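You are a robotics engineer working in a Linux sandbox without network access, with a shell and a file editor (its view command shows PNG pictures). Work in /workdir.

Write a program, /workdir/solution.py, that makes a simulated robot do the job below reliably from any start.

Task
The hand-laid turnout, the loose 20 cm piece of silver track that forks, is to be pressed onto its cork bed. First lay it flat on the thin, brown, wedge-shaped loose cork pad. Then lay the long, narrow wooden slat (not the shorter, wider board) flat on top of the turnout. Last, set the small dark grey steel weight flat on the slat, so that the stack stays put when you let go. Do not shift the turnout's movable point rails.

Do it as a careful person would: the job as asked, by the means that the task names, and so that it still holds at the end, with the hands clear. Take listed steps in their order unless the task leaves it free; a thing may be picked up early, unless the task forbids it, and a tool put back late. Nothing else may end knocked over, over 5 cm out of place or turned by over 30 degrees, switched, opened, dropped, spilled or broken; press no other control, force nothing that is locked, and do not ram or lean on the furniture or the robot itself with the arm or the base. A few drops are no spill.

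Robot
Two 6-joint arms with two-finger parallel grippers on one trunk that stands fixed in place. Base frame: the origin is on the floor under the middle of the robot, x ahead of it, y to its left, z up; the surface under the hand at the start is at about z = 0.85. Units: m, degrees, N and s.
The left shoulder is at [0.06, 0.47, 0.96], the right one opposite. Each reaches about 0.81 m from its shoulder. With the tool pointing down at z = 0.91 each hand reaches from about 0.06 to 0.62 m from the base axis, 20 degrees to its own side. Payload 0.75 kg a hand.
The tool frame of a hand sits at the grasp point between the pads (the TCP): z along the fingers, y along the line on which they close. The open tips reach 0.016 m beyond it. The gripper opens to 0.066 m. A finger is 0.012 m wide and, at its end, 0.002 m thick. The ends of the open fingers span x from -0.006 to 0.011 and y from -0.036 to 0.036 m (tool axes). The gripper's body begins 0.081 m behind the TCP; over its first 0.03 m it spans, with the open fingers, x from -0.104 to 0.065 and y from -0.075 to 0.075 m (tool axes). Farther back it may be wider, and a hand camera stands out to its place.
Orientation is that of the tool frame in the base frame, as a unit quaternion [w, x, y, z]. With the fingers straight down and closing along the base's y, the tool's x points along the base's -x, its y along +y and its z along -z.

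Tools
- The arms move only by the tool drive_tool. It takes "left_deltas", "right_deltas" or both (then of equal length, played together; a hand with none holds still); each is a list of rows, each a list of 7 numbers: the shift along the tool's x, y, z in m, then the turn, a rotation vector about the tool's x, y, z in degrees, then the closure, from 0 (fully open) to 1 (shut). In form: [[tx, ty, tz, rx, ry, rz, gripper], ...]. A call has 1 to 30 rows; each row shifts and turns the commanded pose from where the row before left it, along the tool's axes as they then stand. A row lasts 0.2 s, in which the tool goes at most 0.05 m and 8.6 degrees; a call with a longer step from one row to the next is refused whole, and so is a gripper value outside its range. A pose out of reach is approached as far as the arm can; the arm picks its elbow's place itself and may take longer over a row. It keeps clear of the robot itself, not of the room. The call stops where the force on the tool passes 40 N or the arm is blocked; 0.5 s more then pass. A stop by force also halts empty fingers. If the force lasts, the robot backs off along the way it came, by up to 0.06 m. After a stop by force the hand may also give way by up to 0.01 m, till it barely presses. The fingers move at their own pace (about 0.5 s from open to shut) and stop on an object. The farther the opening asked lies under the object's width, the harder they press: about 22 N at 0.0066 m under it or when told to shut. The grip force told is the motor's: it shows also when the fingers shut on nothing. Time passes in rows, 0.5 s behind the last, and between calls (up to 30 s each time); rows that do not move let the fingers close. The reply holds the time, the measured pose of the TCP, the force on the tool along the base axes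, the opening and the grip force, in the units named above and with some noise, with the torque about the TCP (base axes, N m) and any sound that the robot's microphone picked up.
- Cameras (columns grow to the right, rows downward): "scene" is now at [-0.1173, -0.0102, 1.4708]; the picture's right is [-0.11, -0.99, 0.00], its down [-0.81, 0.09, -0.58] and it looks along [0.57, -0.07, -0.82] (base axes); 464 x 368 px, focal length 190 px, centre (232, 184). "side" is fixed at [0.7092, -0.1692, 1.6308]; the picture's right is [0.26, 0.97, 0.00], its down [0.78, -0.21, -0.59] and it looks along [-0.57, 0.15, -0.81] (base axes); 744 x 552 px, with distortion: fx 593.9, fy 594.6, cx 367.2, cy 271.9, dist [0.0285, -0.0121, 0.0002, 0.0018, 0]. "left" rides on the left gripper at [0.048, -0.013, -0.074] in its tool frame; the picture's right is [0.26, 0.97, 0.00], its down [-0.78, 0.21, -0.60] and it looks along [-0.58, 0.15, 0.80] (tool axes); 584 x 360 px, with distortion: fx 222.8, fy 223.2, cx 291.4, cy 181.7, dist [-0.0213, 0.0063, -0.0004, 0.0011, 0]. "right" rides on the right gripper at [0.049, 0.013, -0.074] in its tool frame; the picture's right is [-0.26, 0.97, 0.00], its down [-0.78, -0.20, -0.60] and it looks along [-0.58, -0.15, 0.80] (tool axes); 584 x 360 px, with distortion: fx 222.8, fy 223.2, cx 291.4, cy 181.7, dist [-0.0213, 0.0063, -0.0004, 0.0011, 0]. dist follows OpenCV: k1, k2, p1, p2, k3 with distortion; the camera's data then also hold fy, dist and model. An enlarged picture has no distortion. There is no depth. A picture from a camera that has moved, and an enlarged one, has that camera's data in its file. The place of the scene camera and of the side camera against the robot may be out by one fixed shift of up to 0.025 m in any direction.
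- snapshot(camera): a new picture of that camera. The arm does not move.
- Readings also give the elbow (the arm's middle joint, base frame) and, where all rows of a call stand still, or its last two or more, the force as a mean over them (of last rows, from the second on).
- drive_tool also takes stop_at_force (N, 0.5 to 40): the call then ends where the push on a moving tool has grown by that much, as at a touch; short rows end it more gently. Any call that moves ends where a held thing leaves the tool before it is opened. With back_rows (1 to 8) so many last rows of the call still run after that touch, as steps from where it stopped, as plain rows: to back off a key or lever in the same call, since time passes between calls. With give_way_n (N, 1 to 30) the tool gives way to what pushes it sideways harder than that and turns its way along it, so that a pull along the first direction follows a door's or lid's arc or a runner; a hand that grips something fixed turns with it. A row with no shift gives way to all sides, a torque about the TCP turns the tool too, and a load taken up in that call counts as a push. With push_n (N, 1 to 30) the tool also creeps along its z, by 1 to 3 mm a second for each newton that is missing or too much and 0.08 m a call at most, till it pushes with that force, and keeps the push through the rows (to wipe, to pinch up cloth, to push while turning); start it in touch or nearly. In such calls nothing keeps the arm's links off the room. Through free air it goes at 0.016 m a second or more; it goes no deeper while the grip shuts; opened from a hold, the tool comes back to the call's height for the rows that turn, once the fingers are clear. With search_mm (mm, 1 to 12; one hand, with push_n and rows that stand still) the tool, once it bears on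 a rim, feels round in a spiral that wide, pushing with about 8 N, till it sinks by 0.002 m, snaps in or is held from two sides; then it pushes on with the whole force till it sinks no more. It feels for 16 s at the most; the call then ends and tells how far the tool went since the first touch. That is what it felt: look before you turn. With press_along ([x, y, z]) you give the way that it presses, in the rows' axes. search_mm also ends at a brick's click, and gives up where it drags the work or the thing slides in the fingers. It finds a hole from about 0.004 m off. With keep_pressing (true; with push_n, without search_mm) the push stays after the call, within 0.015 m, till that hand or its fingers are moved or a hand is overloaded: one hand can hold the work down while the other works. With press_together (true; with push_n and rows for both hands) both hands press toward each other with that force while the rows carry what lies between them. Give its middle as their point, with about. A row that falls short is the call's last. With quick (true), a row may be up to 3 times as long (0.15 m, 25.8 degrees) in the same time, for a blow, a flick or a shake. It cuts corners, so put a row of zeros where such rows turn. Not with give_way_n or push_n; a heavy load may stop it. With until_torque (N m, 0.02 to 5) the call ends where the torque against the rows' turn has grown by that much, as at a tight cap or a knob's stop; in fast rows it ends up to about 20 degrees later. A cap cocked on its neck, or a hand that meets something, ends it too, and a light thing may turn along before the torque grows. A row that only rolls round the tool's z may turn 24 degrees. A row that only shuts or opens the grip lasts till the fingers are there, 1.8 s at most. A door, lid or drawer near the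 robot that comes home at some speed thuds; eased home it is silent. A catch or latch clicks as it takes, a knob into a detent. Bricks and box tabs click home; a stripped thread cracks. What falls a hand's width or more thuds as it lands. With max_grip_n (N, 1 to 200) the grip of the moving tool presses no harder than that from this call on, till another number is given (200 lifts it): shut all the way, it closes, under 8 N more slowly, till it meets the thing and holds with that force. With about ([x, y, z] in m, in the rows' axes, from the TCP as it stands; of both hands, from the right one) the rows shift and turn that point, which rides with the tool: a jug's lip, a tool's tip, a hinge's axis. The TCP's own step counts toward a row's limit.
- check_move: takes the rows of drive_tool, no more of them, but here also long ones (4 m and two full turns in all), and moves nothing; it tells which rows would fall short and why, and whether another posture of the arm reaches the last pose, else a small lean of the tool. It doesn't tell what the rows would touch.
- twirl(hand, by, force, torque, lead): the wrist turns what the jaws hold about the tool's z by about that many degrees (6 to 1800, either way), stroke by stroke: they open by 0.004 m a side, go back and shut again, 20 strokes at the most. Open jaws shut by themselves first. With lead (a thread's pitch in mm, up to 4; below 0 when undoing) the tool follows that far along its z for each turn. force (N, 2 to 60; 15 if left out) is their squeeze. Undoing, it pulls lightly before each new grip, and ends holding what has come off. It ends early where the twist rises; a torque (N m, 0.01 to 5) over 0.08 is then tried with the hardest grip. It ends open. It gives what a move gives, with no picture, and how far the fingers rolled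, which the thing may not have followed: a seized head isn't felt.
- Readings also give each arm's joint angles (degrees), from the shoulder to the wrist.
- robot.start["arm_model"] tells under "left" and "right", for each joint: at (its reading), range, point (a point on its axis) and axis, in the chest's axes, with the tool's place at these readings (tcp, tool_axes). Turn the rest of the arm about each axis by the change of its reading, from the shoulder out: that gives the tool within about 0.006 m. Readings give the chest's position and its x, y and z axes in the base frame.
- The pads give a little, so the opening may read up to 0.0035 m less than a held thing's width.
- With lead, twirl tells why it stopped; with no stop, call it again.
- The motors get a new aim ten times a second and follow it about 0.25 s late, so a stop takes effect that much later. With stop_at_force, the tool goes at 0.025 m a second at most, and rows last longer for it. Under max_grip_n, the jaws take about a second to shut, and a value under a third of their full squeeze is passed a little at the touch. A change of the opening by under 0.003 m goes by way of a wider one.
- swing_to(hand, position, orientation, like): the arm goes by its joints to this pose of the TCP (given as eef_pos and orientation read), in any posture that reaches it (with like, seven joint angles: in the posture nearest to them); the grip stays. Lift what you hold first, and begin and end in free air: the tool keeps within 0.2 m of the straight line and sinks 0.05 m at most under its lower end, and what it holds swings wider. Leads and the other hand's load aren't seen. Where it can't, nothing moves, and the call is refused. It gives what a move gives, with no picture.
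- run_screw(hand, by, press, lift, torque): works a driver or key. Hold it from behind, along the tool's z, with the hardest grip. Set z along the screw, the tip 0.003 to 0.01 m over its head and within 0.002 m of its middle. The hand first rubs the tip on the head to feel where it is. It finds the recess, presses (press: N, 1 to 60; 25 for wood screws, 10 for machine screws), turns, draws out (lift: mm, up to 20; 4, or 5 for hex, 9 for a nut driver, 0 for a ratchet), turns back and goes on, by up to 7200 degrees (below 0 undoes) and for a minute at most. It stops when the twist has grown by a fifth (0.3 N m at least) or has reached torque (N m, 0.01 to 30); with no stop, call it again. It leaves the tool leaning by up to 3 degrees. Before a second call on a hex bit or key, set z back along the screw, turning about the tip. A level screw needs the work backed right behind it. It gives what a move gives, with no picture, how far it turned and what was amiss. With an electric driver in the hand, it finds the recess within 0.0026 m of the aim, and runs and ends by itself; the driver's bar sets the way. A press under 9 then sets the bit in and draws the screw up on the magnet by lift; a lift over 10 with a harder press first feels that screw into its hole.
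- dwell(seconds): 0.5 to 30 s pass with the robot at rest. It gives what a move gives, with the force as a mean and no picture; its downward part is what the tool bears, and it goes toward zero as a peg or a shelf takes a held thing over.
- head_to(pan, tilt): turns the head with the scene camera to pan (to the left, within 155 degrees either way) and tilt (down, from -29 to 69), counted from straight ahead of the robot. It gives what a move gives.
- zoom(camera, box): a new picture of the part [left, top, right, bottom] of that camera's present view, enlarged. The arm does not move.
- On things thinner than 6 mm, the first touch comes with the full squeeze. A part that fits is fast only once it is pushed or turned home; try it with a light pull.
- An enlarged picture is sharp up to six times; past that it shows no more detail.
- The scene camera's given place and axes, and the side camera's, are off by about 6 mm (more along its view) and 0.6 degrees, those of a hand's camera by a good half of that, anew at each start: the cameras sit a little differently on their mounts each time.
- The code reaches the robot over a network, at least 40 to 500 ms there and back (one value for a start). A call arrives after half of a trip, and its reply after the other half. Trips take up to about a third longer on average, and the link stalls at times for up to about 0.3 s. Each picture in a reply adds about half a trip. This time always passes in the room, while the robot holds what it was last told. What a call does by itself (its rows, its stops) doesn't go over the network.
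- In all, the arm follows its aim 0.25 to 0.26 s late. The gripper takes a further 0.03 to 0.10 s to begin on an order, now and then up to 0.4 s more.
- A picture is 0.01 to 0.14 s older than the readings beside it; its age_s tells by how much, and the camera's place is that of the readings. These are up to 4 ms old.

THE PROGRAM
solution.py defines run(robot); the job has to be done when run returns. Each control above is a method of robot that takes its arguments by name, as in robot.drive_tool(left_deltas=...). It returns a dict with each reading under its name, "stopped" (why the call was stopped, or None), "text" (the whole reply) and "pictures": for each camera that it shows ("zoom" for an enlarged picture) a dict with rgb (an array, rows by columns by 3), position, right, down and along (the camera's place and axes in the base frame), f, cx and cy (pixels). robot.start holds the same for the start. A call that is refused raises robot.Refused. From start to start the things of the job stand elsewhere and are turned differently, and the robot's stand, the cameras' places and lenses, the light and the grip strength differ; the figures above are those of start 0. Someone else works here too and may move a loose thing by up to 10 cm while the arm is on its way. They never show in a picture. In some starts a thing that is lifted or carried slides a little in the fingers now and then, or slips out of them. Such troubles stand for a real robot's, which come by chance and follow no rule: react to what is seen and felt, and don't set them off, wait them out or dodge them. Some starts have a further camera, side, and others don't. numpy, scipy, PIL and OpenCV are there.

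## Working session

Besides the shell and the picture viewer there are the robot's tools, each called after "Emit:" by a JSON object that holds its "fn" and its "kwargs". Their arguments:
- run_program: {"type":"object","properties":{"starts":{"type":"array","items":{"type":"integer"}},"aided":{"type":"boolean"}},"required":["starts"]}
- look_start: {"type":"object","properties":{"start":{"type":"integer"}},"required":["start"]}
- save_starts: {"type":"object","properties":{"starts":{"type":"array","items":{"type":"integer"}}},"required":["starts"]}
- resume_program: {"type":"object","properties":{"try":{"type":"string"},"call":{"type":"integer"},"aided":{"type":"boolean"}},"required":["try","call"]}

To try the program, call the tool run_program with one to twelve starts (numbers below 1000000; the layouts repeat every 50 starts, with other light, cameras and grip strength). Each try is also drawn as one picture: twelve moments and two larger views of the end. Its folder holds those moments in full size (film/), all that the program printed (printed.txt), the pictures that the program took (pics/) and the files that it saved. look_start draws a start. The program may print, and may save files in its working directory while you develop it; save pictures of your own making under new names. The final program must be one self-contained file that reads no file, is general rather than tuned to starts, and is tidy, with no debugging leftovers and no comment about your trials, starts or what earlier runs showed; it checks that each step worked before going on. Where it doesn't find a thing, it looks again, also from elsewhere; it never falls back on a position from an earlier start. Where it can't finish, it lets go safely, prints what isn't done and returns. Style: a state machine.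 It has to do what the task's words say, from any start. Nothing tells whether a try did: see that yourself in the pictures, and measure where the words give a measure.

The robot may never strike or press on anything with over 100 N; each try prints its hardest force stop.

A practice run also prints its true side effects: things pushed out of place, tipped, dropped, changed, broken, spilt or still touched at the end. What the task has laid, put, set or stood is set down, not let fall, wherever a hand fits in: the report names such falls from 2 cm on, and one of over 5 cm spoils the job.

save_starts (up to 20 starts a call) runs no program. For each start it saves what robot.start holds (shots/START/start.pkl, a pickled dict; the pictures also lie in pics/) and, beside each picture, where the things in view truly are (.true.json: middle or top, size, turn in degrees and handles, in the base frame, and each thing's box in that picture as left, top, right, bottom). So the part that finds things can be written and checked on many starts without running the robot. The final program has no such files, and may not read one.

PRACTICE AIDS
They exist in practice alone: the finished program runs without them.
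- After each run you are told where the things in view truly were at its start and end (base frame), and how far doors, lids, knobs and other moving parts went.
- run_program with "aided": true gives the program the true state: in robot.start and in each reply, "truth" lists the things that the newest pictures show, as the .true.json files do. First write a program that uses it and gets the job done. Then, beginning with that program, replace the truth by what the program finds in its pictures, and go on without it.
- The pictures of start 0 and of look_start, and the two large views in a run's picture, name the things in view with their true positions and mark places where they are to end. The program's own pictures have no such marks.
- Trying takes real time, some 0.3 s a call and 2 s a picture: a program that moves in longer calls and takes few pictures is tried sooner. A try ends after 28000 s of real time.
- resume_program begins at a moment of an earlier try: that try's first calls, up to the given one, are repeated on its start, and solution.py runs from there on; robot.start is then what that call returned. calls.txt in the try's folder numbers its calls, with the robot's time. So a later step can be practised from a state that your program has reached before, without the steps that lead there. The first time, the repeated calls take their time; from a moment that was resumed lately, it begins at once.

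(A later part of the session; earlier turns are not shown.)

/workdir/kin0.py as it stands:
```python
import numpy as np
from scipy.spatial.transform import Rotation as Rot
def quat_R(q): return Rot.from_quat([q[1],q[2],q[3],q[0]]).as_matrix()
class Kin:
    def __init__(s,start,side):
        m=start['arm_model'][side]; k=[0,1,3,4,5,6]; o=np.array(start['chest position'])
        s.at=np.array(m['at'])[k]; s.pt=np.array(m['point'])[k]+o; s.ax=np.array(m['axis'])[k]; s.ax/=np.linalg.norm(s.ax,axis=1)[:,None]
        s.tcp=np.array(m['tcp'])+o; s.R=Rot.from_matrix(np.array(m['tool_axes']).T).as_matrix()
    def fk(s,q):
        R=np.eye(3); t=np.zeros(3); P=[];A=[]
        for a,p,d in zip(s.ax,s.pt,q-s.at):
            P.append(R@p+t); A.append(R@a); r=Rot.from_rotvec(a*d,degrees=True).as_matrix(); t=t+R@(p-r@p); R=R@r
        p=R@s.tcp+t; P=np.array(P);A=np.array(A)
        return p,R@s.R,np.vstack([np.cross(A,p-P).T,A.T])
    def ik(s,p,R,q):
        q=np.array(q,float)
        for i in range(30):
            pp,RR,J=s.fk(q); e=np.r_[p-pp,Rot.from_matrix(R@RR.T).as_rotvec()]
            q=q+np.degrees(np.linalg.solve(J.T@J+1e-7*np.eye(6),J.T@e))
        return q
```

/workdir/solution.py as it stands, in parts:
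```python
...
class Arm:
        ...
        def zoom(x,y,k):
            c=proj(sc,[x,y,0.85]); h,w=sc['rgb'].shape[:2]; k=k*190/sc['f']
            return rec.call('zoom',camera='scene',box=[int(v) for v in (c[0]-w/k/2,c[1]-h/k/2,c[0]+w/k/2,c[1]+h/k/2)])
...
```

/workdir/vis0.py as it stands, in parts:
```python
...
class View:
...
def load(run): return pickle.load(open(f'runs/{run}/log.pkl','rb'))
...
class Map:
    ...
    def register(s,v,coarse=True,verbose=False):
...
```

View /workdir/v/a.png

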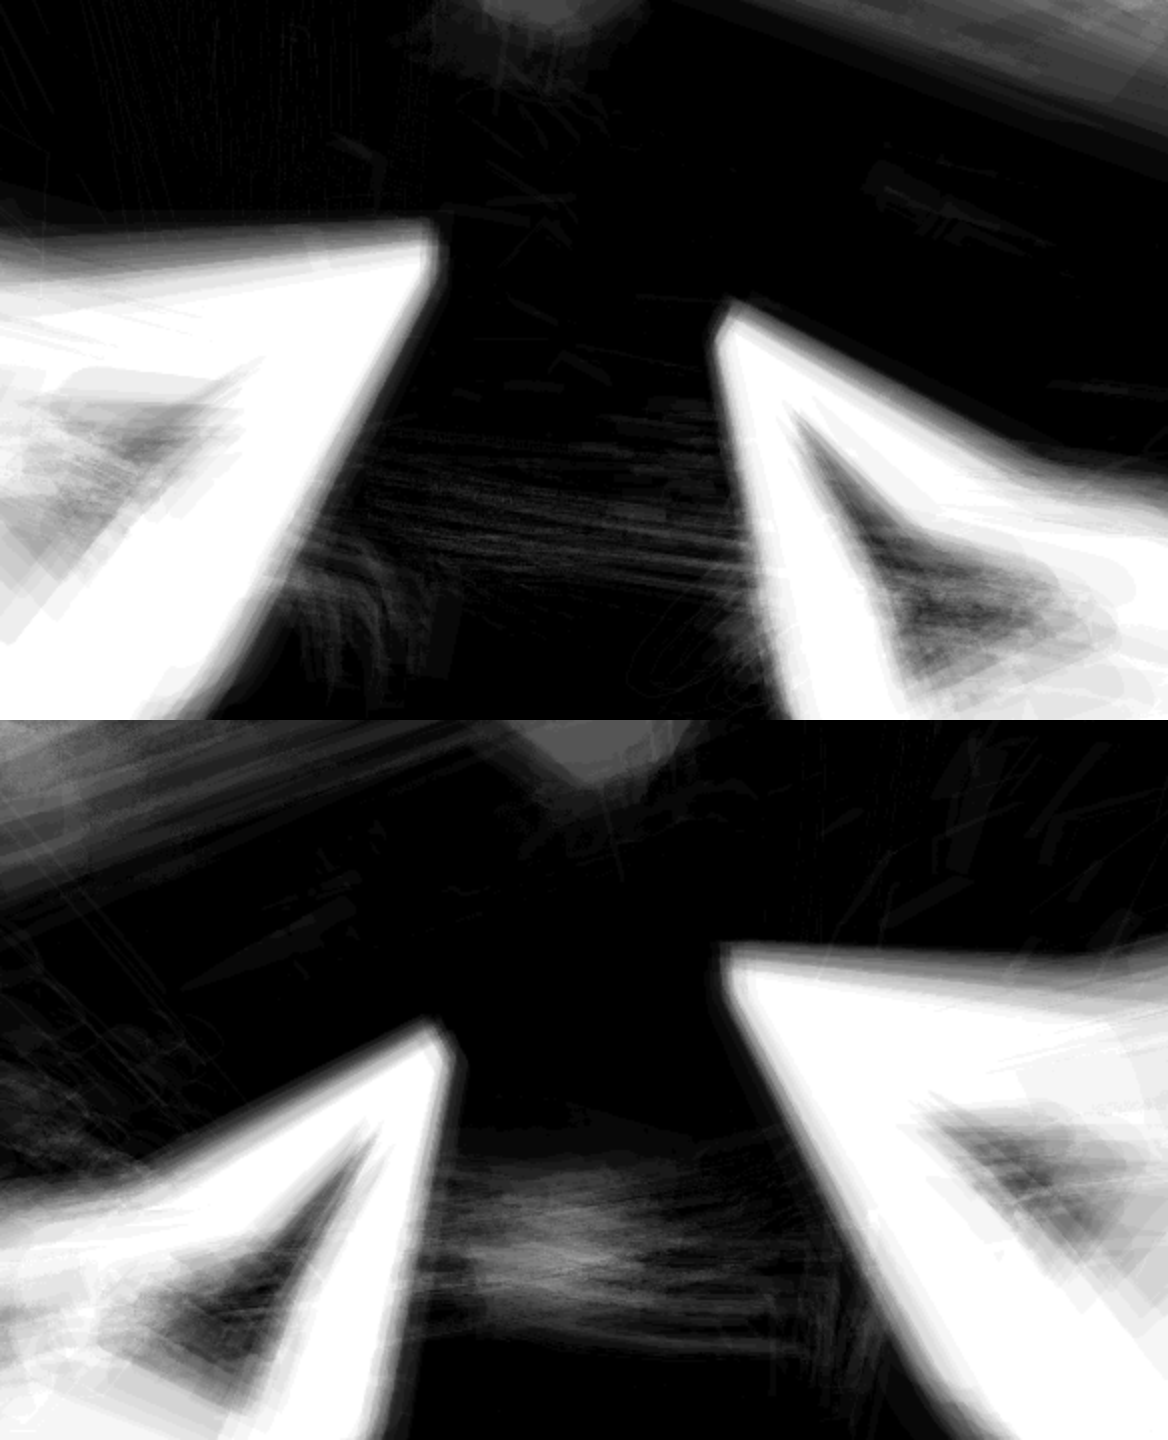

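```bash
cd /workdir; cat > t4.py <<'E'
from vis0 import *
from kin0 import *
from scipy.optimize import least_squares
import sys
np.set_printoptions(suppress=True,linewidth=200,precision=2)
log=load(sys.argv[1]); st=log[0][2]
K={s:Kin(st,s) for s in ('left','right')}
Z=[View(o['pictures']['zoom']) for n,k,o in log if n=='zoom']
mp=Map(Z[:2]); obs=[]
for n,k,o in log:
    if n=='drive_tool': last=o
    if n=='snapshot' and k['camera']!='scene':
        s=k['camera']; v=View(o['pictures'][s]); p0,R0=v.pos.copy(),v.R.copy()
        ncc,sd=mp.register(v)
        tcp=np.array(last[s+'_eef_pos']); Rt=quat_R(last[s+'_orientation']); q=np.array(last[s+'_joint angles'])[[0,1,3,4,5,6]]
        fk=K[s].fk(q)
        dR=v.R@R0.T; tt=v.pos+dR@(tcp-p0)
        print(s[0],q,'fk-read',(fk[0]-tcp)*1e3,Rot.from_matrix(fk[1]@Rt.T).as_rotvec(degrees=True),'true-read',(tt-tcp)*1e3,Rot.from_matrix(dR).as_rotvec(degrees=True),'%.2f'%ncc, Rt.T@(p0-tcp)*1e3)
        obs.append((s,K[s].ik(tcp,Rt,q),tt,dR@Rt))
def res(x,pr=False):
    r=[]
    for s,q,p,R in obs:
        y=x[7:19] if s=='left' else x[19:31]
        pp,RR,_=K[s].fk(q+y[:6]); pp=pp+RR@y[6:9]/1e3; RR=RR@Rot.from_rotvec(y[9:12],degrees=True).as_matrix()
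        G=Rot.from_rotvec(x[3:6],degrees=True).as_matrix(); c=np.array([0.35,0,0.85])
        pp=c+G@(pp-c)*(1+x[6]/100)+x[:3]/1e3; RR=G@RR
        e=np.r_[(pp-p)*1e3,Rot.from_matrix(RR@R.T).as_rotvec(degrees=True)]
        if pr: print(s[0],e)
        r+=list(e/[.4,.4,.4,.1,.1,.1])
    return np.r_[r,x/np.r_[15,15,3,.5,.5,.5,2,([2]*6+[2]*3+[.3]*3)*2]]
x=least_squares(res,np.zeros(31)).x; res(x,True); print(x[:7],x[7:19],x[19:],sep='\n')
E
python3 t4.py 004_start1; python3 t4.py 004_start2 | tail -33
```

```text
r [ 58.6  42.1  36.1   0.4 101.3  58.6] fk-read [-0.24  0.15  0.37] [0.05 0.03 0.03] true-read [10.95 -0.29  3.31] [1.11 2.58 1.03] 0.86 [ 48.8   12.24 -73.78]
r [58.7 42.2 52.8  0.4 86.6 58.7] fk-read [-0.41  0.29 -0.51] [-0.03 -0.02  0.04] true-read [10.27  1.03  1.73] [1.11 2.65 0.51] 0.84 [ 49.01  12.12 -73.69]
r [58.7 42.1 58.1  0.3 80.4 58.7] fk-read [0.17 0.23 0.37] [-0.03 -0.05  0.02] true-read [10.44  1.39  1.27] [1.02 2.59 0.31] 0.80 [ 48.76  12.16 -73.69]
r [59.1 20.3 95.1  0.  63.8 59.1] fk-read [ 0.02 -0.08 -0.47] [-0.01  0.   -0.04] true-read [8.8  0.12 0.48] [ 0.9   2.42 -0.15] 0.83 [ 49.01  12.08 -73.35]
r [59.2 21.4 96.   0.  61.7 59.2] fk-read [ 0.31 -0.02 -0.16] [-0.04 -0.05 -0.04] true-read [ 8.85 -0.18  0.15] [ 0.88  2.36 -0.18] 0.80 [ 49.11  12.33 -73.63]
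r [59.3 21.6 96.4  0.  61.1 59.2] fk-read [0.07 0.28 0.18] [ 0.07 -0.05  0.06] true-read [ 8.85 -0.18 -0.  ] [ 0.91  2.37 -0.17] 0.81 [ 49.01  12.18 -73.75]
r [59.3 21.9 96.8  0.  60.5 59.2] fk-read [ 0.09 -0.06 -0.22] [-0.01  0.01  0.06] true-read [ 8.86  0.13 -0.07] [ 0.89  2.36 -0.21] 0.81 [ 48.81  11.88 -73.66]
r [59.3 22.3 96.9  0.  59.9 59.2] fk-read [0.13 0.38 0.12] [ 0.07 -0.05  0.06] true-read [ 8.82 -0.01 -0.09] [ 0.87  2.36 -0.22] 0.81 [ 48.91  12.18 -73.85]
r [59.3 22.7 97.2  0.  59.2 59.2] fk-read [ 0.12 -0.05  0.04] [ 0.07 -0.05  0.06] true-read [ 8.91  0.03 -0.2 ] [ 0.88  2.35 -0.26] 0.80 [ 49.01  11.78 -73.56]
r [59.3 22.7 97.3  0.  59.  59.3] fk-read [ 0.06 -0.17 -0.21] [ 0.04 -0.1  -0.04] true-read [ 8.72 -0.02 -0.27] [ 0.88  2.32 -0.25] 0.80 [ 49.01  11.93 -73.63]
r [59.3 22.6 97.5  0.  58.7 59.5] fk-read [-0.04 -0.38 -0.35] [-0.13  0.03 -0.01] true-read [ 8.69 -0.15  0.06] [ 0.89  2.32 -0.24] 0.80 [ 48.97  12.07 -73.46]
r [59.3 22.5 97.6  0.  58.4 59.6] fk-read [0.26 0.14 0.07] [ 0.02 -0.    0.  ] true-read [ 8.58 -0.19 -0.01] [ 0.87  2.3  -0.24] 0.80 [ 48.84  12.22 -73.64]
r [59.3 22.4 97.7  0.  58.2 59.7] fk-read [0.29 0.06 0.39] [ 0.08  0.01 -0.1 ] true-read [ 8.51 -0.26 -0.03] [ 0.85  2.28 -0.24] 0.80 [ 48.79  12.27 -73.71]
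r [59.3 22.4 97.8  0.  58.3 59.7] fk-read [ 0.1  -0.17 -0.18] [ 0.02 -0.    0.02] true-read [ 8.8  -0.27 -0.1 ] [ 0.84  2.31 -0.25] 0.80 [ 48.87  12.22 -73.64]
r [59.3 22.4 97.8 -0.1 58.5 59.5] fk-read [ 0.1  -0.42 -0.1 ] [-0.08  0.02  0.04] true-read [ 8.99 -0.15 -0.17] [ 0.85  2.33 -0.25] 0.81 [ 48.92  12.27 -73.86]
r [59.4 22.5 97.6  0.  59.2 59.5] fk-read [-0.11  0.23  0.02] [ 0.02 -0.06 -0.03] true-read [ 9.05 -0.2  -0.18] [ 0.86  2.35 -0.27] 0.81 [ 49.18  12.24 -73.68]
r [59.4 22.5 97.5  0.  60.1 59.5] fk-read [-0.29 -0.35 -0.24] [-0.1   0.12 -0.03] true-read [ 8.64 -0.3  -0.03] [ 0.87  2.36 -0.27] 0.80 [ 48.68  12.4  -73.6 ]
r [59.4 22.5 97.   0.  60.9 59.5] fk-read [ 0.14 -0.03 -0.16] [ 0.1   0.04 -0.03] true-read [ 8.82 -0.09  0.05] [ 0.87  2.38 -0.26] 0.80 [ 48.77  12.01 -73.6 ]
r [59.4 22.5 96.7  0.  61.7 59.5] fk-read [-0.26 -0.27 -0.17] [-0.1   0.07 -0.03] true-read [ 8.85 -0.1  -0.12] [ 0.9   2.4  -0.27] 0.80 [ 49.27  12.21 -73.96]
r [59.4 22.4 96.3  0.  62.7 59.5] fk-read [0.17 0.14 0.55] [ 0.04 -0.02 -0.03] true-read [ 8.58 -0.1  -0.02] [ 0.88  2.4  -0.25] 0.81 [ 48.91  12.27 -73.91]
r [43.9 42.6 44.9  0.3 92.2 67.5] fk-read [-0.11 -0.05 -0.06] [-0.05  0.05 -0.09] true-read [11.62 -0.69  1.31] [1.62 2.55 0.6 ] 0.88 [ 48.81  12.2  -73.93]
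r [43.9 43.1 54.5  0.3 82.1 67.5] fk-read [-0.58  0.39  0.2 ] [-0.06  0.05 -0.03] true-read [11.26  0.37  0.27] [1.48 2.53 0.3 ] 0.85 [ 48.79  12.23 -73.83]
l [37.9 19.8 74.   0.1 86.1 11. ] fk-read [-0.03 -0.05 -0.48] [-0.03  0.02  0.09] true-read [ 4.26 10.42  2.46] [-1.09  1.22 -1.36] 0.84 [ 48.8  -12.77 -74.  ]
l [37.9 21.9 81.3  0.1 76.1 11. ] fk-read [ 0.09 -0.5   0.36] [-0.06 -0.06 -0.01] true-read [ 3.81 10.7   0.96] [-1.12  1.12 -1.13] 0.83 [ 48.9  -12.74 -74.2 ]
l [37.9 24.  85.   0.1 70.4 11. ] fk-read [0.5  0.29 0.2 ] [-0.    0.02  0.11] true-read [ 3.67 10.67  0.25] [-1.19  1.06 -1.  ] 0.82 [ 48.92 -12.07 -74.11]
l [ 45.8  46.1  28.8   0.  104.8  54.7] fk-read [0.33 0.48 0.56] [-0.   -0.01  0.11] true-read [2.6  5.75 0.9 ] [-1.13  0.77 -1.84] 0.88 [ 48.59 -12.56 -74.13]
l [45.8 45.2 46.3  0.  90.5 54.8] fk-read [-0.04  0.15 -0.29] [ 0.05 -0.03  0.1 ] true-read [ 2.59  5.86 -0.69] [-1.33  0.85 -1.43] 0.86 [ 48.73 -12.57 -74.12]
l [45.8 45.  52.1  0.  84.1 54.8] fk-read [ 0.26 -0.25  0.5 ] [-0.1  -0.09  0.1 ] true-read [ 2.88  5.93 -0.9 ] [-1.36  0.84 -1.23] 0.80 [ 48.66 -12.44 -73.55]
r [ 0.05  0.09  0.22 -0.11 -0.05  0.  ]
r [ 0.16 -0.02  0.3  -0.07 -0.06 -0.03]
r [-0.12 -0.08  0.15  0.   -0.03  0.01]
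r [-0.03 -0.43 -0.1   0.01  0.    0.01]
r [-0.05 -0.    0.01  0.01  0.03 -0.01]
r [-0.07  0.02  0.09 -0.03  0.02 -0.04]
r [-0.08 -0.27  0.08 -0.02  0.02 -0.02]
r [-0.02 -0.09  0.04 -0.    0.01 -0.02]
r [-0.09 -0.08  0.08 -0.02  0.01 -0.  ]
r [ 0.1  -0.03  0.13 -0.02  0.05 -0.01]
r [ 0.15  0.08 -0.22 -0.03  0.04 -0.03]
r [ 0.26  0.1  -0.18 -0.02  0.05 -0.03]
r [ 0.35  0.17 -0.16  0.01  0.06 -0.03]
r [ 0.04  0.17 -0.08  0.02  0.04 -0.02]
r [-0.16  0.05 -0.02  0.01  0.02 -0.02]
r [-0.28  0.13  0.04  0.01  0.02 -0.  ]
r [ 0.06  0.22 -0.07 -0.    0.02 -0.01]
r [-0.16  0.01 -0.07  0.01  0.01 -0.  ]
r [-0.21  0.02  0.14 -0.01  0.    0.01]
r [0.01 0.02 0.12 0.01 0.02 0.  ]
r [-0.03  0.18 -0.25 -0.02 -0.2   0.13]
r [ 0.1  -0.23 -0.27  0.12 -0.19  0.1 ]
l [-0.37 -0.33 -0.18 -0.1  -0.1   0.  ]
l [ 0.11 -0.19  0.13 -0.04 -0.04 -0.05]
l [ 0.22  0.18  0.09  0.06  0.   -0.07]
l [ 0.32 -0.1  -0.02 -0.08  0.06  0.11]
l [0.04 0.14 0.22 0.05 0.05 0.05]
l [-0.3   0.24 -0.17  0.1   0.04 -0.04]
[ 8.26  7.96 -2.35  0.57  0.37  0.44  1.91]
[-0.04  0.07 -0.41  1.16 -0.06 -1.88  5.59  1.13  1.34  0.7   0.06  0.04]
[-0.99 -0.26  0.09  1.83  0.83 -1.15 -0.77 -1.81 -0.97 -0.03  0.3  -0.03]
l [ 49.3  26.4  76.6   0.6  77.6 122.6] fk-read [ 0.67 -0.21 -0.09] [-0.    0.02 -0.01] true-read [15.69  1.64  5.55] [0.76 2.07 1.77] 0.90 [ 49.08 -12.64 -73.88]
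l [ 49.4  27.3  79.8   0.6  72.2 122.6] fk-read [ 0.36 -0.4   0.42] [-0.13 -0.06 -0.06] true-read [15.47  1.43  4.99] [0.78 2.06 1.81] 0.90 [ 48.89 -12.58 -74.06]
r [ 0.29 -0.06  0.25  0.06  0.1  -0.11]
r [-0.26  0.06 -0.18  0.09  0.03 -0.04]
r [-0.1   0.1  -0.44  0.05 -0.   -0.03]
r [ 0.02  0.07  0.39  0.   -0.01 -0.01]
r [-0.24 -0.22 -0.53 -0.06  0.03  0.02]
r [-0.22 -0.14 -0.11 -0.02  0.01 -0.02]
r [-0.13  0.09  0.05 -0.03  0.02 -0.  ]
r [ 0.06 -0.01 -0.06 -0.02 -0.03  0.02]
r [ 0.2   0.07 -0.18 -0.03 -0.01  0.02]
r [ 0.21 -0.12  0.06 -0.01 -0.02  0.01]
r [ 0.27  0.12  0.04 -0.01 -0.02  0.02]
r [-0.01 -0.09  0.09 -0.   -0.02  0.01]
r [ 0.14 -0.07 -0.11  0.   -0.04  0.01]
r [ 0.05 -0.16  0.08 -0.02 -0.03 -0.  ]
r [-0.    0.09  0.13 -0.02 -0.02 -0.  ]
r [ 0.05  0.24  0.04  0.01 -0.03 -0.01]
r [-0.09 -0.06  0.14 -0.   -0.01 -0.  ]
r [-0.08 -0.12  0.25 -0.01  0.01  0.  ]
r [-0.07  0.09  0.18  0.02  0.02 -0.01]
r [-0.09  0.04  0.23  0.02  0.01  0.  ]
r [-0.02 -0.1  -0.18  0.04  0.01  0.04]
r [ 0.01  0.18 -0.07 -0.02  0.01  0.05]
l [ 0.07 -0.1   0.01 -0.01  0.07 -0.04]
l [-0.08 -0.21  0.12  0.02 -0.04 -0.03]
l [ 0.02  0.34  0.03 -0.02 -0.03 -0.03]
l [-0.39  0.13 -0.09  0.04 -0.04  0.01]
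l [ 0.   -0.04 -0.01 -0.    0.    0.04]
l [ 0.36 -0.1  -0.12 -0.02  0.01  0.04]
[12.35 -9.52 -0.09 -0.29  0.17 -0.22  1.86]
[-0.95  0.29 -0.96  0.54  2.64  0.97 -1.21 -0.54 -1.97 -0.16  0.17 -0.02]
[ 0.5   0.24 -0.78 -0.27 -0.48 -1.77  2.33  1.85  1.51  0.28  0.22 -0.04]
```

```bash
mkdir -p /workdir/src; cd /workdir/src; cat > a_base.py <<'E'
import cv2
import numpy as np
from scipy.optimize import least_squares
from scipy.spatial.transform import Rotation

BENCH_Z = 0.85
TIP = 0.016                            # fingertips beyond the TCP
FULL_OPENING = 0.066


# ---------------------------------------------------------------- poses (4 x 4 matrices)

def pose(position=(0, 0, 0), rotation=np.eye(3)):
    matrix = np.eye(4)
    matrix[:3, :3], matrix[:3, 3] = rotation, position
    return matrix


def turn(vector):
    """Rotation matrix of a rotation vector in degrees."""
    return cv2.Rodrigues(np.radians(np.array(vector, float)))[0]


def turn_vector(rotation):
    return Rotation.from_matrix(rotation).as_rotvec(degrees=True)


def level_pose(x, y, z, yaw):
    return pose((x, y, z), turn((0, 0, yaw)))


def yaw_of(matrix):
    return np.degrees(np.arctan2(matrix[1, 0], matrix[0, 0]))


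def wrap(angle, period=360):
    return (angle + period / 2) % period - period / 2


def raised(matrix, height):
    return pose((0, 0, height)) @ matrix


def carry(matrix, points):
    return np.asarray(points, float) @ matrix[:3, :3].T + matrix[:3, 3]


def inverse(matrix):
    return np.linalg.inv(matrix)


def gap(a, b):
    """Shift (m) and turn (degrees) that lead from pose a to pose b."""
    return b[:3, 3] - a[:3, 3], turn_vector(b[:3, :3] @ a[:3, :3].T)


def between(a, b, share):
    shift, spin = gap(a, b)
    return pose(a[:3, 3] + share * shift, turn(share * spin) @ a[:3, :3])


FINGERS_DOWN = pose(rotation=np.diag([-1.0, 1.0, -1.0]))


# ---------------------------------------------------------------- pictures

def blur(image, sigma):
    return cv2.GaussianBlur(image, (0, 0), sigma)


def masked_blur(image, mask, sigma):
    mask = mask.astype(np.float32)
    return blur(image * mask, sigma) / (blur(mask, sigma) + 1e-4)


def disc(radius):
    return cv2.getStructuringElement(cv2.MORPH_ELLIPSE, (2 * radius + 1, 2 * radius + 1))


def shrink(mask, radius):
    return cv2.erode(mask.astype(np.uint8), disc(radius)) > 0


def grow(mask, radius):
    return cv2.dilate(mask.astype(np.uint8), disc(radius)) > 0


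def plane_points(frame, xs, ys):
    """A grid in the xy plane of a frame: rows run along x, columns along y."""
    x, y = np.meshgrid(xs, ys, indexing="ij")
    return carry(frame, np.stack([x, y, np.zeros_like(x)], -1))


class View:
    """A picture, as logarithms of its colours, with the camera that took it."""

    def __init__(self, picture):
        self.log = np.log(np.asarray(picture["rgb"], np.float32) + 4)
        axes = np.array([picture["right"], picture["down"], picture["along"]], float).T
        self.pose = pose(picture["position"], Rotation.from_matrix(axes).as_matrix())
        self.focal = np.array([picture["f"], picture.get("fy", picture["f"])], float)
        self.centre = np.array([picture["cx"], picture["cy"]], float) - 0.5
        self.distortion = np.array(picture.get("dist", np.zeros(5)), float)
        self.clear = np.ones(self.log.shape[:2], bool)

    @property
    def eye(self):
        return self.pose[:3, 3]

    def project(self, points):
        local = carry(inverse(self.pose), points)
        depth = np.maximum(local[..., 2], 1e-3)
        x, y = local[..., 0] / depth, local[..., 1] / depth
        k1, k2, p1, p2, k3 = self.distortion
        r = np.minimum(x * x + y * y, 4)
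        gain = 1 + r * (k1 + r * (k2 + r * k3))
        bent = [x * gain + 2 * p1 * x * y + p2 * (r + 2 * x * x),
                y * gain + 2 * p2 * x * y + p1 * (r + 2 * y * y)]
        return np.stack(bent, -1) * self.focal + self.centre

    def sample(self, points, image, mask):
        """The image at a grid of points in space, and which of them lie inside the mask."""
        pixels = self.project(points).astype(np.float32)
        values = cv2.remap(image, pixels, None, cv2.INTER_LINEAR, borderMode=cv2.BORDER_REPLICATE)
        return values, cv2.remap(mask.astype(np.float32), pixels, None, cv2.INTER_LINEAR) > 0.99


def bare_wood(log, valid):
    """Pixels that have the colour of the bench top and lie on no sharp edge."""
    log = blur(log, 0.8)
    light, warmth = log.mean(2), log[..., 0] - log[..., 2]
    top = np.percentile(light[valid], 85)
    usual = np.median(warmth[valid & (light > top - 0.3)])
    slope = np.hypot(cv2.Sobel(light, -1, 1, 0), cv2.Sobel(light, -1, 0, 1)) / 8
    wood = valid & (light > top - 0.7) & (warmth > usual - 0.22) & (warmth < usual + 0.3)
    return shrink(wood & (slope < 0.05), 2)


def grain(grey, mask, sigma):
    """The wood's fine pattern, freed from lighting and contrast."""
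    detail = (masked_blur(grey, mask, sigma) - masked_blur(grey, mask, 3 * sigma)) * mask
    return detail / (np.sqrt(masked_blur(detail * detail, mask, 6 * sigma)) + 0.003)


def pose_jacobian(rays, slope_x, slope_y):
    """How a picture laid onto the bench changes as its camera shifts and turns."""
    shift = np.stack([slope_x, slope_y, -(slope_x * rays[:, 0] + slope_y * rays[:, 1]) / rays[:, 2]], 1)
    return np.hstack([shift, np.cross(rays, shift)])


class BenchMap:
    """The bench top seen from above. Its grain tells where a hand's camera truly is."""

    XS = np.arange(0.12, 0.70, 0.001)
    YS = np.arange(-0.50, 0.52, 0.001)

    def __init__(self, views):
        self.views, self.eye = views, views[0].eye.copy()
        self.points = plane_points(pose((0, 0, BENCH_Z)), self.XS, self.YS)
        total, weights = 0, 0
        for view in views:
            colours, seen = view.sample(self.points, view.log, view.clear)
            weight = cv2.distanceTransform(seen.astype(np.uint8), cv2.DIST_L2, 3) ** 2
            total, weights = total + colours * weight[..., None], weights + weight
        self.log = total / (weights[..., None] + 1e-6)
        self.seen = weights > 0
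        self.wood = bare_wood(self.log, self.seen)
        self.grey = self.log.mean(2)

    def _window(self, view, cell):
        """Points, grey values and wood mask of the map under a camera, in cells of `cell` mm."""
        height = view.eye[2] - BENCH_Z
        middle = view.eye - 0.6 * height * view.pose[:3, 2] / view.pose[2, 2]
        reach = min(0.3, 1.7 * height)
        spans = []
        for axis, centre in zip((self.XS, self.YS), middle):
            first, last = np.searchsorted(axis, (centre - reach, centre + reach))
            spans.append(slice(first, last - (last - first) % cell))
        parts = [layer[tuple(spans)].astype(np.float32) for layer in (self.points, self.grey, self.wood)]
        points, grey, wood = [cv2.resize(part, None, fx=1 / cell, fy=1 / cell, interpolation=cv2.INTER_AREA)
                              for part in parts]
        return points, grey, wood > 0.99

    @staticmethod
    def _lay(view, grey, wood, points):
        """A hand's picture laid onto the bench, without the parts that are too far off to be sharp."""
        values, valid = view.sample(points, grey, wood)
        rays = points - view.eye
        footprint = np.linalg.norm(rays, axis=2) * (rays @ view.pose[:3, 2]) / -rays[..., 2] / view.focal[0]
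        return values, valid & (footprint < 0.004)

    def _search(self, view, grey, wood):
        """Moves the view to where its grain fits best, within 6 cm and 6 degrees."""
        cell, margin = 3, 20
        points, map_grey, map_wood = self._window(view, cell)
        pattern = np.pad(grain(map_grey, map_wood, 1.5), margin)
        start, best = view.pose, (-1, view.pose)
        for yaw in (-6, -3, 0, 3, 6):
            view.pose = pose(start[:3, 3], turn((0, 0, yaw)) @ start[:3, :3])
            values, valid = self._lay(view, blur(grey, 1), wood, points)
            patch = grain(values, valid, 1.5)
            energy = cv2.matchTemplate(pattern ** 2, valid.astype(np.float32), cv2.TM_CCORR)
            score = cv2.matchTemplate(pattern, patch, cv2.TM_CCORR) / np.sqrt((energy + 10) * ((patch ** 2).sum() + 10))
            row, column = np.unravel_index(score.argmax(), score.shape)
            if score.max() > best[0]:
                best = score.max(), pose(np.array([row - margin, column - margin, 0]) * cell / 1000) @ view.pose
        view.pose = best[1]

    def register(self, view, search=False):
        """Corrects the view's pose by the grain.

        Returns the normal equations of the last step, or None if the grain does not match. Their
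        unknowns are the camera's shift and turn and the tilt of the camera that made the map.
        """
        grey, wood = view.log.mean(2), bare_wood(view.log, view.clear)
        if search:
            self._search(view, grey, wood)
        for cell, sigma in ((3, 1.3), (2, 1.0), (1, 1.1)):
            points, map_grey, map_wood = self._window(view, cell)
            smooth = blur(grey, max(0.3, 0.27e-3 * cell * view.focal[0] / (view.eye[2] - BENCH_Z)))
            for _ in range(8):
                values, valid = self._lay(view, smooth, wood, points)
                valid &= map_wood
                used = shrink(valid, 1)
                if used.sum() * cell ** 2 < 2000:
                    return None
                seen, known = grain(values, valid, sigma), grain(map_grey, valid, sigma)
                slopes = [cv2.Sobel(seen + known, -1, dx, 1 - dx)[used] / (0.016 * cell) for dx in (0, 1)]
                jacobian = np.hstack([pose_jacobian(points[used] - view.eye, *slopes),
                                      -pose_jacobian(points[used] - self.eye, *slopes)[:, 3:5]])
                weighted = jacobian / (0.1 + masked_blur((seen - known) ** 2, valid, 4)[used, None])
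                matrix, vector = weighted.T @ jacobian, weighted.T @ (seen - known)[used]
                step = 1.5 * np.linalg.solve(matrix[:6, :6], vector[:6])
                if np.abs(step[:3]).max() > 0.02:
                    return None
                view.pose = pose(view.eye + step[:3], turn(np.degrees(step[3:])) @ view.pose[:3, :3])
                if np.abs(step[:3]).max() < 5e-5 * cell and np.abs(step[3:]).max() < 3e-4 * cell:
                    break
        self.quality = np.corrcoef(seen[used], known[used])[0, 1], used.sum()
        return (matrix, vector) if self.quality[0] > 0.45 else None


def camera_tilt(equations):
    """The turn of the map's camera that makes the map agree best with several registered views."""
    matrix, vector = np.eye(2) / np.radians(0.2) ** 2, np.zeros(2)
    for full, right in equations:
        coupling = full[6:, :6] @ np.linalg.inv(full[:6, :6])
        matrix += full[6:, 6:] - coupling @ full[:6, 6:]
        vector += right[6:] - coupling @ right[:6]
    return np.append(1.3 * np.degrees(np.linalg.solve(matrix, vector)), 0)
E
cat > b_arm.py <<'E'


# ---------------------------------------------------------------- arms

class Trouble(Exception):
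    """A step did not work out; the job goes on from a fresh look at the bench."""


class Chain:
    """The kinematics of one arm, in its six moving joints (degrees)."""

    JOINTS = [0, 1, 3, 4, 5, 6]

    def __init__(self, model, chest):
        self.rest = np.array(model["at"])[self.JOINTS]
        self.limits = np.array(model["range"])[self.JOINTS]
        self.points = carry(chest, model["point"])[self.JOINTS]
        axes = np.array(model["axis"])[self.JOINTS] @ chest[:3, :3].T
        self.axes = axes / np.linalg.norm(axes, axis=1)[:, None]
        self.tool = chest @ pose(model["tcp"], Rotation.from_matrix(np.array(model["tool_axes"]).T).as_matrix())

    def _links(self, joints):
        links = [np.eye(4)]
        for axis, point, angle in zip(self.axes, self.points, joints - self.rest):
            rotation = turn(axis * angle)
            links.append(links[-1] @ pose(point - rotation @ point, rotation))
        return links

    def forward(self, joints):
        return self._links(joints)[-1] @ self.tool

    def solve(self, target, joints):
        """The joints nearest to the given ones that reach the target, or come as near as they can."""
        joints = np.array(joints, float)
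        for _ in range(30):
            links = self._links(joints)
            tool = links[-1] @ self.tool
            shift, spin = gap(tool, target)
            if np.abs(shift).max() < 1e-5 and np.abs(spin).max() < 2e-3:
                break
            axes = np.array([link[:3, :3] @ axis for link, axis in zip(links, self.axes)])
            levers = tool[:3, 3] - [carry(link, point) for link, point in zip(links, self.points)]
            jacobian = np.vstack([np.cross(axes, levers).T, axes.T])
            error = np.append(np.degrees(shift), spin)
            step = np.linalg.solve(jacobian.T @ jacobian + 1e-6 * np.eye(6), jacobian.T @ error)
            joints += step * min(1, 25 / np.abs(step).max())
            joints[2] = max(joints[2], 19)
        return joints


class Arm:
    """One arm, steered by where its hand truly is on the bench map.

    Each picture of the hand's camera refines the model of the joints' offsets. Friction holds
    each joint back by a lag that depends on the way it turns; the commands lead by that lag.
    """

    MODEL_SPREAD = np.array([2.0] * 6 + [0.002] * 3 + [0.3] * 3 + [0.015, 0.015, 0.003] + [0.3, 0.3, 0.6])
    DEAD_BAND = np.array([0.05, 0.04, 0.06, 0.12, 0.08, 0.15])

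    def __init__(self, robot, side):
        start = robot.start
        self.robot, self.side = robot, side
        self.chain = Chain(start["arm_model"][side],
                           pose(start["chest position"], np.array(start["chest axes"]).T))
        self.shoulder = self.chain.points[1]
        self.lag = np.array([[-0.1, -0.4, -0.4, -0.1, -0.1, -0.1], [0.1, 1.6, 0.5, 0.1, 0.4, 0.1]])
        self.closure = 0.0
        self.sightings = []
        self.model, self.nudge = np.zeros(18), np.eye(4)
        self.tip = TIP
        self._read(start)
        self.aim = self.joints.copy()
        self.mount = inverse(self.reading) @ View(start["pictures"][side]).pose

    def _read(self, reply):
        w, x, y, z = reply[self.side + "_orientation"]
        self.reading = pose(reply[self.side + "_eef_pos"], Rotation.from_quat([x, y, z, w]).as_matrix())
        self.joints = self.chain.solve(self.reading, np.array(reply[self.side + "_joint angles"])[Chain.JOINTS])
        self.opening = reply[self.side + "_gripper_width"]

    # ---- where the hand is

    @staticmethod
    def _frames(model):
        """The map's pose against the robot and the camera's against its drawn place."""
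        middle = np.array([0.35, 0, BENCH_Z])
        rotation = turn(model[15:18])
        return pose(middle + model[12:15] - rotation @ middle, rotation), pose(model[6:9], turn(model[9:12]))

    def _predict(self, model, joints):
        outer, inner = self._frames(model)
        return outer @ self.chain.forward(joints + model[:6]) @ inner

    @property
    def hand(self):
        return self.nudge @ self._predict(self.model, self.joints)

    def joints_for(self, hand, near):
        outer, inner = self._frames(self.model)
        target = inverse(self.nudge @ outer) @ hand @ inverse(inner)
        return self.chain.solve(target, near + self.model[:6]) - self.model[:6]

    def learn(self, view):
        """Takes in a registered picture of the hand's camera, made at the present joints."""
        hand = view.pose @ inverse(self.mount)
        self.sightings = [(joints, seen) for joints, seen in self.sightings[-11:]
                          if np.abs(joints - self.joints).max() > 3] + [(self.joints, hand)]

        def misfit(scaled):
            gaps = [gap(self._predict(scaled * self.MODEL_SPREAD, joints), seen) for joints, seen in self.sightings]
            return np.concatenate([scaled] + [np.append(shift / 0.0005, spin / 0.12) for shift, spin in gaps])

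        self.model = least_squares(misfit, self.model / self.MODEL_SPREAD, max_nfev=4).x * self.MODEL_SPREAD
        self.nudge = hand @ inverse(self._predict(self.model, self.joints))

    def look(self, bench):
        """A picture of the hand's camera with its true pose; None if the bench is not recognised."""
        view = View(self.robot.snapshot(camera=self.side)["pictures"][self.side])
        for search in (False, True):
            view.pose = self.hand @ self.mount
            if bench.register(view, search):
                self.learn(view)
                return view
        return None

    # ---- moving

    def _drive(self, aims, **options):
        """Sends one row for each set of commanded joints."""
        rows, last = [], self.chain.forward(self.aim)
        for aim in aims:
            goal = self.chain.forward(aim)
            shift, spin = gap(last, goal)
            count = int(max(np.linalg.norm(shift) / 0.048, np.linalg.norm(spin) / 8.4)) + 1
            for step in [between(last, goal, (k + 1) / count) for k in range(count)]:
                delta = inverse(last) @ step
                rows.append([*map(float, delta[:3, 3]), *map(float, turn_vector(delta[:3, :3])), self.closure])
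                last = step
        for first in range(0, len(rows), 30):
            reply = self.robot.drive_tool(**{self.side + "_deltas": rows[first:first + 30]}, **options)
            self._read(reply)
            if reply["stopped"]:
                self.aim = self.joints.copy()
                raise Trouble(f"{self.side} arm: {reply['stopped']}")
        self.aim = aims[-1]

    def follow(self, hands, free=True):
        """Leads the hand through the poses, a row each. In free air it also learns the lags."""
        joints, aim, way, aims = self.joints, self.aim, np.zeros(6), []
        for hand in hands:
            goal = self.joints_for(hand, joints)
            moving = np.abs(goal - joints) > self.DEAD_BAND
            way = np.where(moving, np.sign(goal - joints), way)
            aim = np.where(moving, goal - np.where(way > 0, self.lag[0], self.lag[1]), aim)
            joints = np.where(moving, goal, joints)
            aims.append(aim)
        self._drive(aims + aims[-1:])
        if free:
            lag = self.joints - self.aim
            self.lag = np.where([way > 0, way < 0], lag, self.lag)
            self.lag = np.array([np.minimum(self.lag[0], lag), np.maximum(self.lag[1], lag)])

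    def move(self, goal, step=0.025, free=True):
        """A straight move; the wrist turns the way that its joint allows."""
        start = self.hand
        yaws = [yaw_of(hand @ FINGERS_DOWN) for hand in (start, goal)]
        swing = min((wrap(yaws[1] - yaws[0]) + extra for extra in (0, -360, 360)),
                    key=lambda angle: abs(self.wrist_angle(goal[:3, 3], yaws[0] + angle, start)))
        unturned = pose(goal[:3, 3], turn((0, 0, -swing)) @ goal[:3, :3])
        shift, lean = gap(start, unturned)
        count = int(max(np.linalg.norm(shift) / step, np.linalg.norm(lean) / 4, abs(swing) / 7)) + 1
        hands = []
        for share in np.arange(1, count + 1) / count:
            hand = between(start, unturned, share)
            hands.append(pose(hand[:3, 3], turn((0, 0, share * swing)) @ hand[:3, :3]))
        self.follow(hands, free)

    def wrist_angle(self, position, yaw, start):
        """Roughly the last joint's angle after the hand has gone from `start` to a place and yaw."""
        bearings = [np.degrees(np.arctan2(*(place - self.shoulder)[1::-1])) for place in (start[:3, 3], position)]
        change = (bearings[1] - bearings[0]) - (yaw - yaw_of(start @ FINGERS_DOWN))
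        return self.joints[5] + change * (1 if self.side == "right" else -1)

    def swing(self, target):
        """A joint move in free air to a pose given as the readings give it."""
        x, y, z, w = Rotation.from_matrix(target[:3, :3]).as_quat()
        like = np.insert(self.chain.solve(target, self.chain.rest), 2, 0)
        self._read(self.robot.swing_to(hand=self.side, position=[float(v) for v in target[:3, 3]],
                                       orientation=[float(v) for v in (w, x, y, z)],
                                       like=[float(v) for v in like]))
        self.aim = self.chain.solve(target, self.joints)

    def set_opening(self, opening, **options):
        self.closure = float(np.clip(1 - opening / FULL_OPENING, 0, 1))
        self._drive([self.aim], **options)
E
cat > dev.py <<'E'


import pickle
class Recorder:
    def __init__(s, robot):
        s._r = robot; s.start = robot.start; s.Refused = robot.Refused; s.log = [('start', {}, robot.start)]
    def __getattr__(s, name):
        def call(**k):
            o = getattr(s._r, name)(**k); s.log.append((name, k, o)); return o
        return call
    def save(s): pickle.dump(s.log, open('log.pkl', 'wb'))
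np.set_printoptions(suppress=True, linewidth=200, precision=2)
E
cat > x_collect.py <<'E'

def survey(robot):
    whole = View(robot.snapshot(camera='scene')['pictures']['scene'])
    size = np.array(whole.log.shape[1::-1]) * whole.focal[0] / 740
    views=[]
    for y in (0.215, -0.205):
        c = whole.project([0.37, y, BENCH_Z])
        views.append(View(robot.zoom(camera='scene', box=[int(v) for v in (*(c - size / 2), *(c + size / 2))])['pictures']['zoom']))
    return views
def run(robot):
    robot = Recorder(robot)
    try:
        arms = {s: Arm(robot, s) for s in ('left', 'right')}
        first = {s: (View(robot.start['pictures'][s]), arms[s].joints) for s in arms}
        park = {s: level_pose(0.26, y, 1.12, 0) @ FINGERS_DOWN for s, y in (('left', .37), ('right', -.37))}
        for s in arms: arms[s].swing(park[s])
        robot.head_to(pan=0, tilt=52)
        views = survey(robot)
        T = {t['name']: t for t in robot.log[-3][2]['truth']}
        bench = BenchMap(views)
        for s, (v, q) in first.items():
            ok = bench.register(v, True); print(s, bench.quality)
            if ok:
                now, arms[s].joints = arms[s].joints, q; arms[s].learn(v); arms[s].joints = now
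        for s, names in (('right', ['hand-laid turnout', 'cork turnout pad']), ('left', ['wooden slat', 'steel gluing weight'])):
            a = arms[s]
            for n in names:
                c = np.array(T[n]['centre']); yaw = 0 if n[0] == 'h' else wrap(T[n]['yaw'], 180)
                d = c[:2] - a.shoulder[:2]; r = np.linalg.norm(d)
                if r > 0.565: c[:2] -= d / r * (r - 0.565)
                c += a.model[12:15]
                for z in (0.10, 0.045, 0.026 if n[0] == 's' else 0.012):
                    goal = level_pose(c[0], c[1], BENCH_Z + TIP + z, yaw) @ FINGERS_DOWN
                    a.closure = 0.25
                    a.move(goal); e0 = gap(goal, a.hand)
                    v = a.look(bench); e1 = gap(goal, a.hand)
                    print(s[0], n[:4], z, 'pred', e0[0] * 1e3, e0[1], 'seen', e1[0] * 1e3, e1[1], v is not None, '%.2f %d' % bench.quality, 'lag', a.lag[0], a.lag[1])
                a.move(raised(goal, 0.08))
            a.swing(park[s])
    finally:
        robot.save()
E
cat a_base.py b_arm.py dev.py x_collect.py > ../solution.py
```

```text
(no output)
```

Emit:
{"fn": "run_program", "kwargs": {"starts": [3], "aided": true}}

```text
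start 3: the program ran to its end; ended at 64 s after 36 calls; force stops 0; side effects: none; picture: runs/005_start3/film.png
truly, at the start (base frame, m): hand-laid turnout middle [0.309, 0.04, 0.851], turned -90.0 degrees; cork turnout pad middle [0.302, -0.117, 0.851], turned 75.0 degrees; wooden slat middle [0.477, 0.077, 0.852], turned 104.0 degrees; steel gluing weight middle [0.215, 0.106, 0.86], turned 127.0 degrees; point blades middle [0.276, 0.048, 0.852], turned to 0.0 degrees (shut 0.0, open 1.0); throw bar middle [0.223, 0.052, 0.851], slid to 0.0 (shut 0.0, open 0.002); basswood tie board middle [0.472, -0.28, 0.851], turned -90.0 degrees; dried glue flake middle [0.576, -0.016, 0.85], turned -90.0 degrees; needle file middle [0.579, 0.012, 0.851], turned -55.0 degrees; glue spreader middle [0.56, 0.18, 0.852], turned -90.0 degrees; scrap of sandpaper middle [0.57, 0.126, 0.852]; sanding block middle [0.485, 0.375, 0.865], turned -86.0 degrees; black plastic chip middle [0.677, 0.002, 0.851], turned -90.0 degrees; white styrene chip middle [0.662, 0.047, 0.851], turned -90.0 degrees; yellow foam shim middle [0.671, 0.059, 0.851], turned -90.0 degrees; track cleaning block middle [0.565, 0.38, 0.859], turned -82.0 degrees
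truly, at the end (base frame, m): hand-laid turnout middle [0.309, 0.04, 0.851], turned -90.0 degrees; cork turnout pad middle [0.365, -0.103, 0.851], turned 81.0 degrees; wooden slat middle [0.477, 0.077, 0.852], turned 104.0 degrees; steel gluing weight middle [0.215, 0.106, 0.86], turned 127.0 degrees; tie stain jar lid middle [0.34, -0.51, 0.895], turned -90.0 degrees; art brush middle [0.34, -0.435, 0.855], turned -2.0 degrees; tie stain jar middle [0.34, -0.51, 0.874], turned -90.0 degrees; teaspoon middle [0.24, -0.55, 0.857], turned -85.0 degrees; sanding block middle [0.485, 0.375, 0.865], turned -86.0 degrees; tumbler middle [0.44, -0.55, 0.896], turned -90.0 degrees; basswood tie board middle [0.472, -0.28, 0.851], turned -90.0 degrees; paper cup middle [0.34, -0.64, 0.906], turned -90.0 degrees; sponge middle [0.54, -0.48, 0.866]; track cleaning block middle [0.565, 0.38, 0.859], turned -82.0 degrees; spool of solder middle [0.548, 0.48, 0.866], turned -90.0 degrees; pencil middle [0.465, 0.6, 0.854], turned -87.0 degrees
truly, parts that move: point blades turns from 0 (shut) to 1 (open) degrees: 0 at the start, 0 to 0 on the way, 0 at the end; throw bar slides from 0 (shut) to 2 (open) mm: 0 at the start, 0 to 0 on the way, 0 at the end; nippers handle turns from 0 (shut) to 56 (open) degrees: -0 at the start, -0 to -0 on the way, -0 at the end
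left (np.float64(0.9277363734979587), np.int64(113281))
right (np.float64(0.9068515821473708), np.int64(103350))
r hand 0.1 pred [ -0.06  -0.42 -10.  ] [-0.93  0.45  0.08] seen [ -4.04   1.22 -12.82] [-0.9   0.52  0.13] True 0.86 71830 lag [-0.11  0.36 -0.4  -0.1  -0.32 -0.2 ] [ 0.1   1.6   0.99 -0.    0.4   0.1 ]
r hand 0.045 pred [ -2.24  -1.07 -14.04] [-1.23  0.65 -0.16] seen [ -1.87  -1.05 -14.79] [-1.31  0.69 -0.35] True 0.76 38153 lag [-0.11  0.36 -0.05 -0.1  -0.32 -0.2 ] [ 0.23  2.83  0.99 -0.    0.21  0.39]
r hand 0.012 pred [ 0.55 -0.06  0.03] [-0.05  0.09 -0.11] seen [ 0.52 -0.23 -0.15] [ 0.02  0.07 -0.06] True 0.84 26604 lag [-0.11  0.36 -0.37 -0.1  -0.32 -0.2 ] [ 0.16  2.99  0.99 -0.    0.45  0.42]
r cork 0.1 pred [-0.44  0.07  4.81] [ 0.59 -0.65  0.28] seen [-2.88 -4.01  5.79] [1.22 0.03 0.09] True 0.88 80243 lag [-0.24  0.56 -0.13 -0.19  0.06 -0.2 ] [0.31 2.19 0.57 0.03 0.16 0.34]
r cork 0.045 pred [-0.08 -0.29  2.76] [ 0.36  0.08 -0.16] seen [0.   0.42 1.5 ] [ 0.24 -0.08 -0.19] True 0.78 48685 lag [-0.38  0.15 -0.07 -0.19  0.06 -0.29] [0.31 2.19 0.57 0.32 0.26 0.34]
r cork 0.012 pred [-0.11  0.9   0.31] [0.06 0.04 0.24] seen [-0.38  1.1  -0.46] [ 0.11 -0.05  0.16] True 0.73 27624 lag [-0.38  0.22 -0.25 -0.19  0.06 -0.29] [0.31 2.19 0.57 0.32 0.34 0.12]
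l wood 0.1 pred [-0.42  1.04 -7.47] [0.78 0.53 0.08] seen [ 6.95  3.48 -8.87] [1.01 0.85 0.18] True 0.83 46124 lag [-0.08  0.02 -0.4  -0.11 -0.26 -0.1 ] [ 0.1   1.6   1.16 -0.11  0.4   0.16]
l wood 0.045 pred [ -1.36   2.97 -15.29] [1.2  1.19 0.23] seen [ -2.01   2.99 -16.73] [1.16 1.13 0.21] True 0.76 28546 lag [-0.18  0.02  0.21 -0.17 -0.26  0.03] [ 0.1   2.84  1.16 -0.11  0.24  0.16]
l wood 0.012 pred [ 0.05 -1.45  1.94] [-0.2  -0.14  0.16] seen [ 0.25 -1.45  1.62] [-0.21 -0.1   0.11] True 0.69 21931 lag [-0.1   0.02 -0.14 -0.17 -0.26  0.03] [ 0.1   2.83  1.16 -0.04  0.36  0.16]
l stee 0.1 pred [ 1.17 -0.05  4.54] [-0.8  -0.03 -0.1 ] seen [-3.6   1.24  3.3 ] [-0.76 -0.27 -0.28] True 0.88 76674 lag [-0.38  0.65 -0.21 -0.17  0.32 -0.44] [0.15 2.21 0.1  0.18 0.32 0.03]
l stee 0.045 pred [1.25 0.49 3.39] [-0.65 -0.34  0.38] seen [ 1.09 -0.35  2.37] [-0.62 -0.24  0.4 ] True 0.88 44484 lag [-0.38 -0.05  0.09 -0.17 -0.02 -0.44] [-0.02  2.21  0.1   0.18 -0.02  0.03]
l stee 0.026 pred [-0.62  0.11 -0.32] [ 0.18 -0.04 -0.21] seen [-0.62 -0.   -0.98] [ 0.34  0.   -0.23] True 0.91 31167 lag [-0.25  0.01  0.08 -0.17 -0.02 -0.44] [-0.02  2.21  0.1   0.18  0.08  0.01]
```

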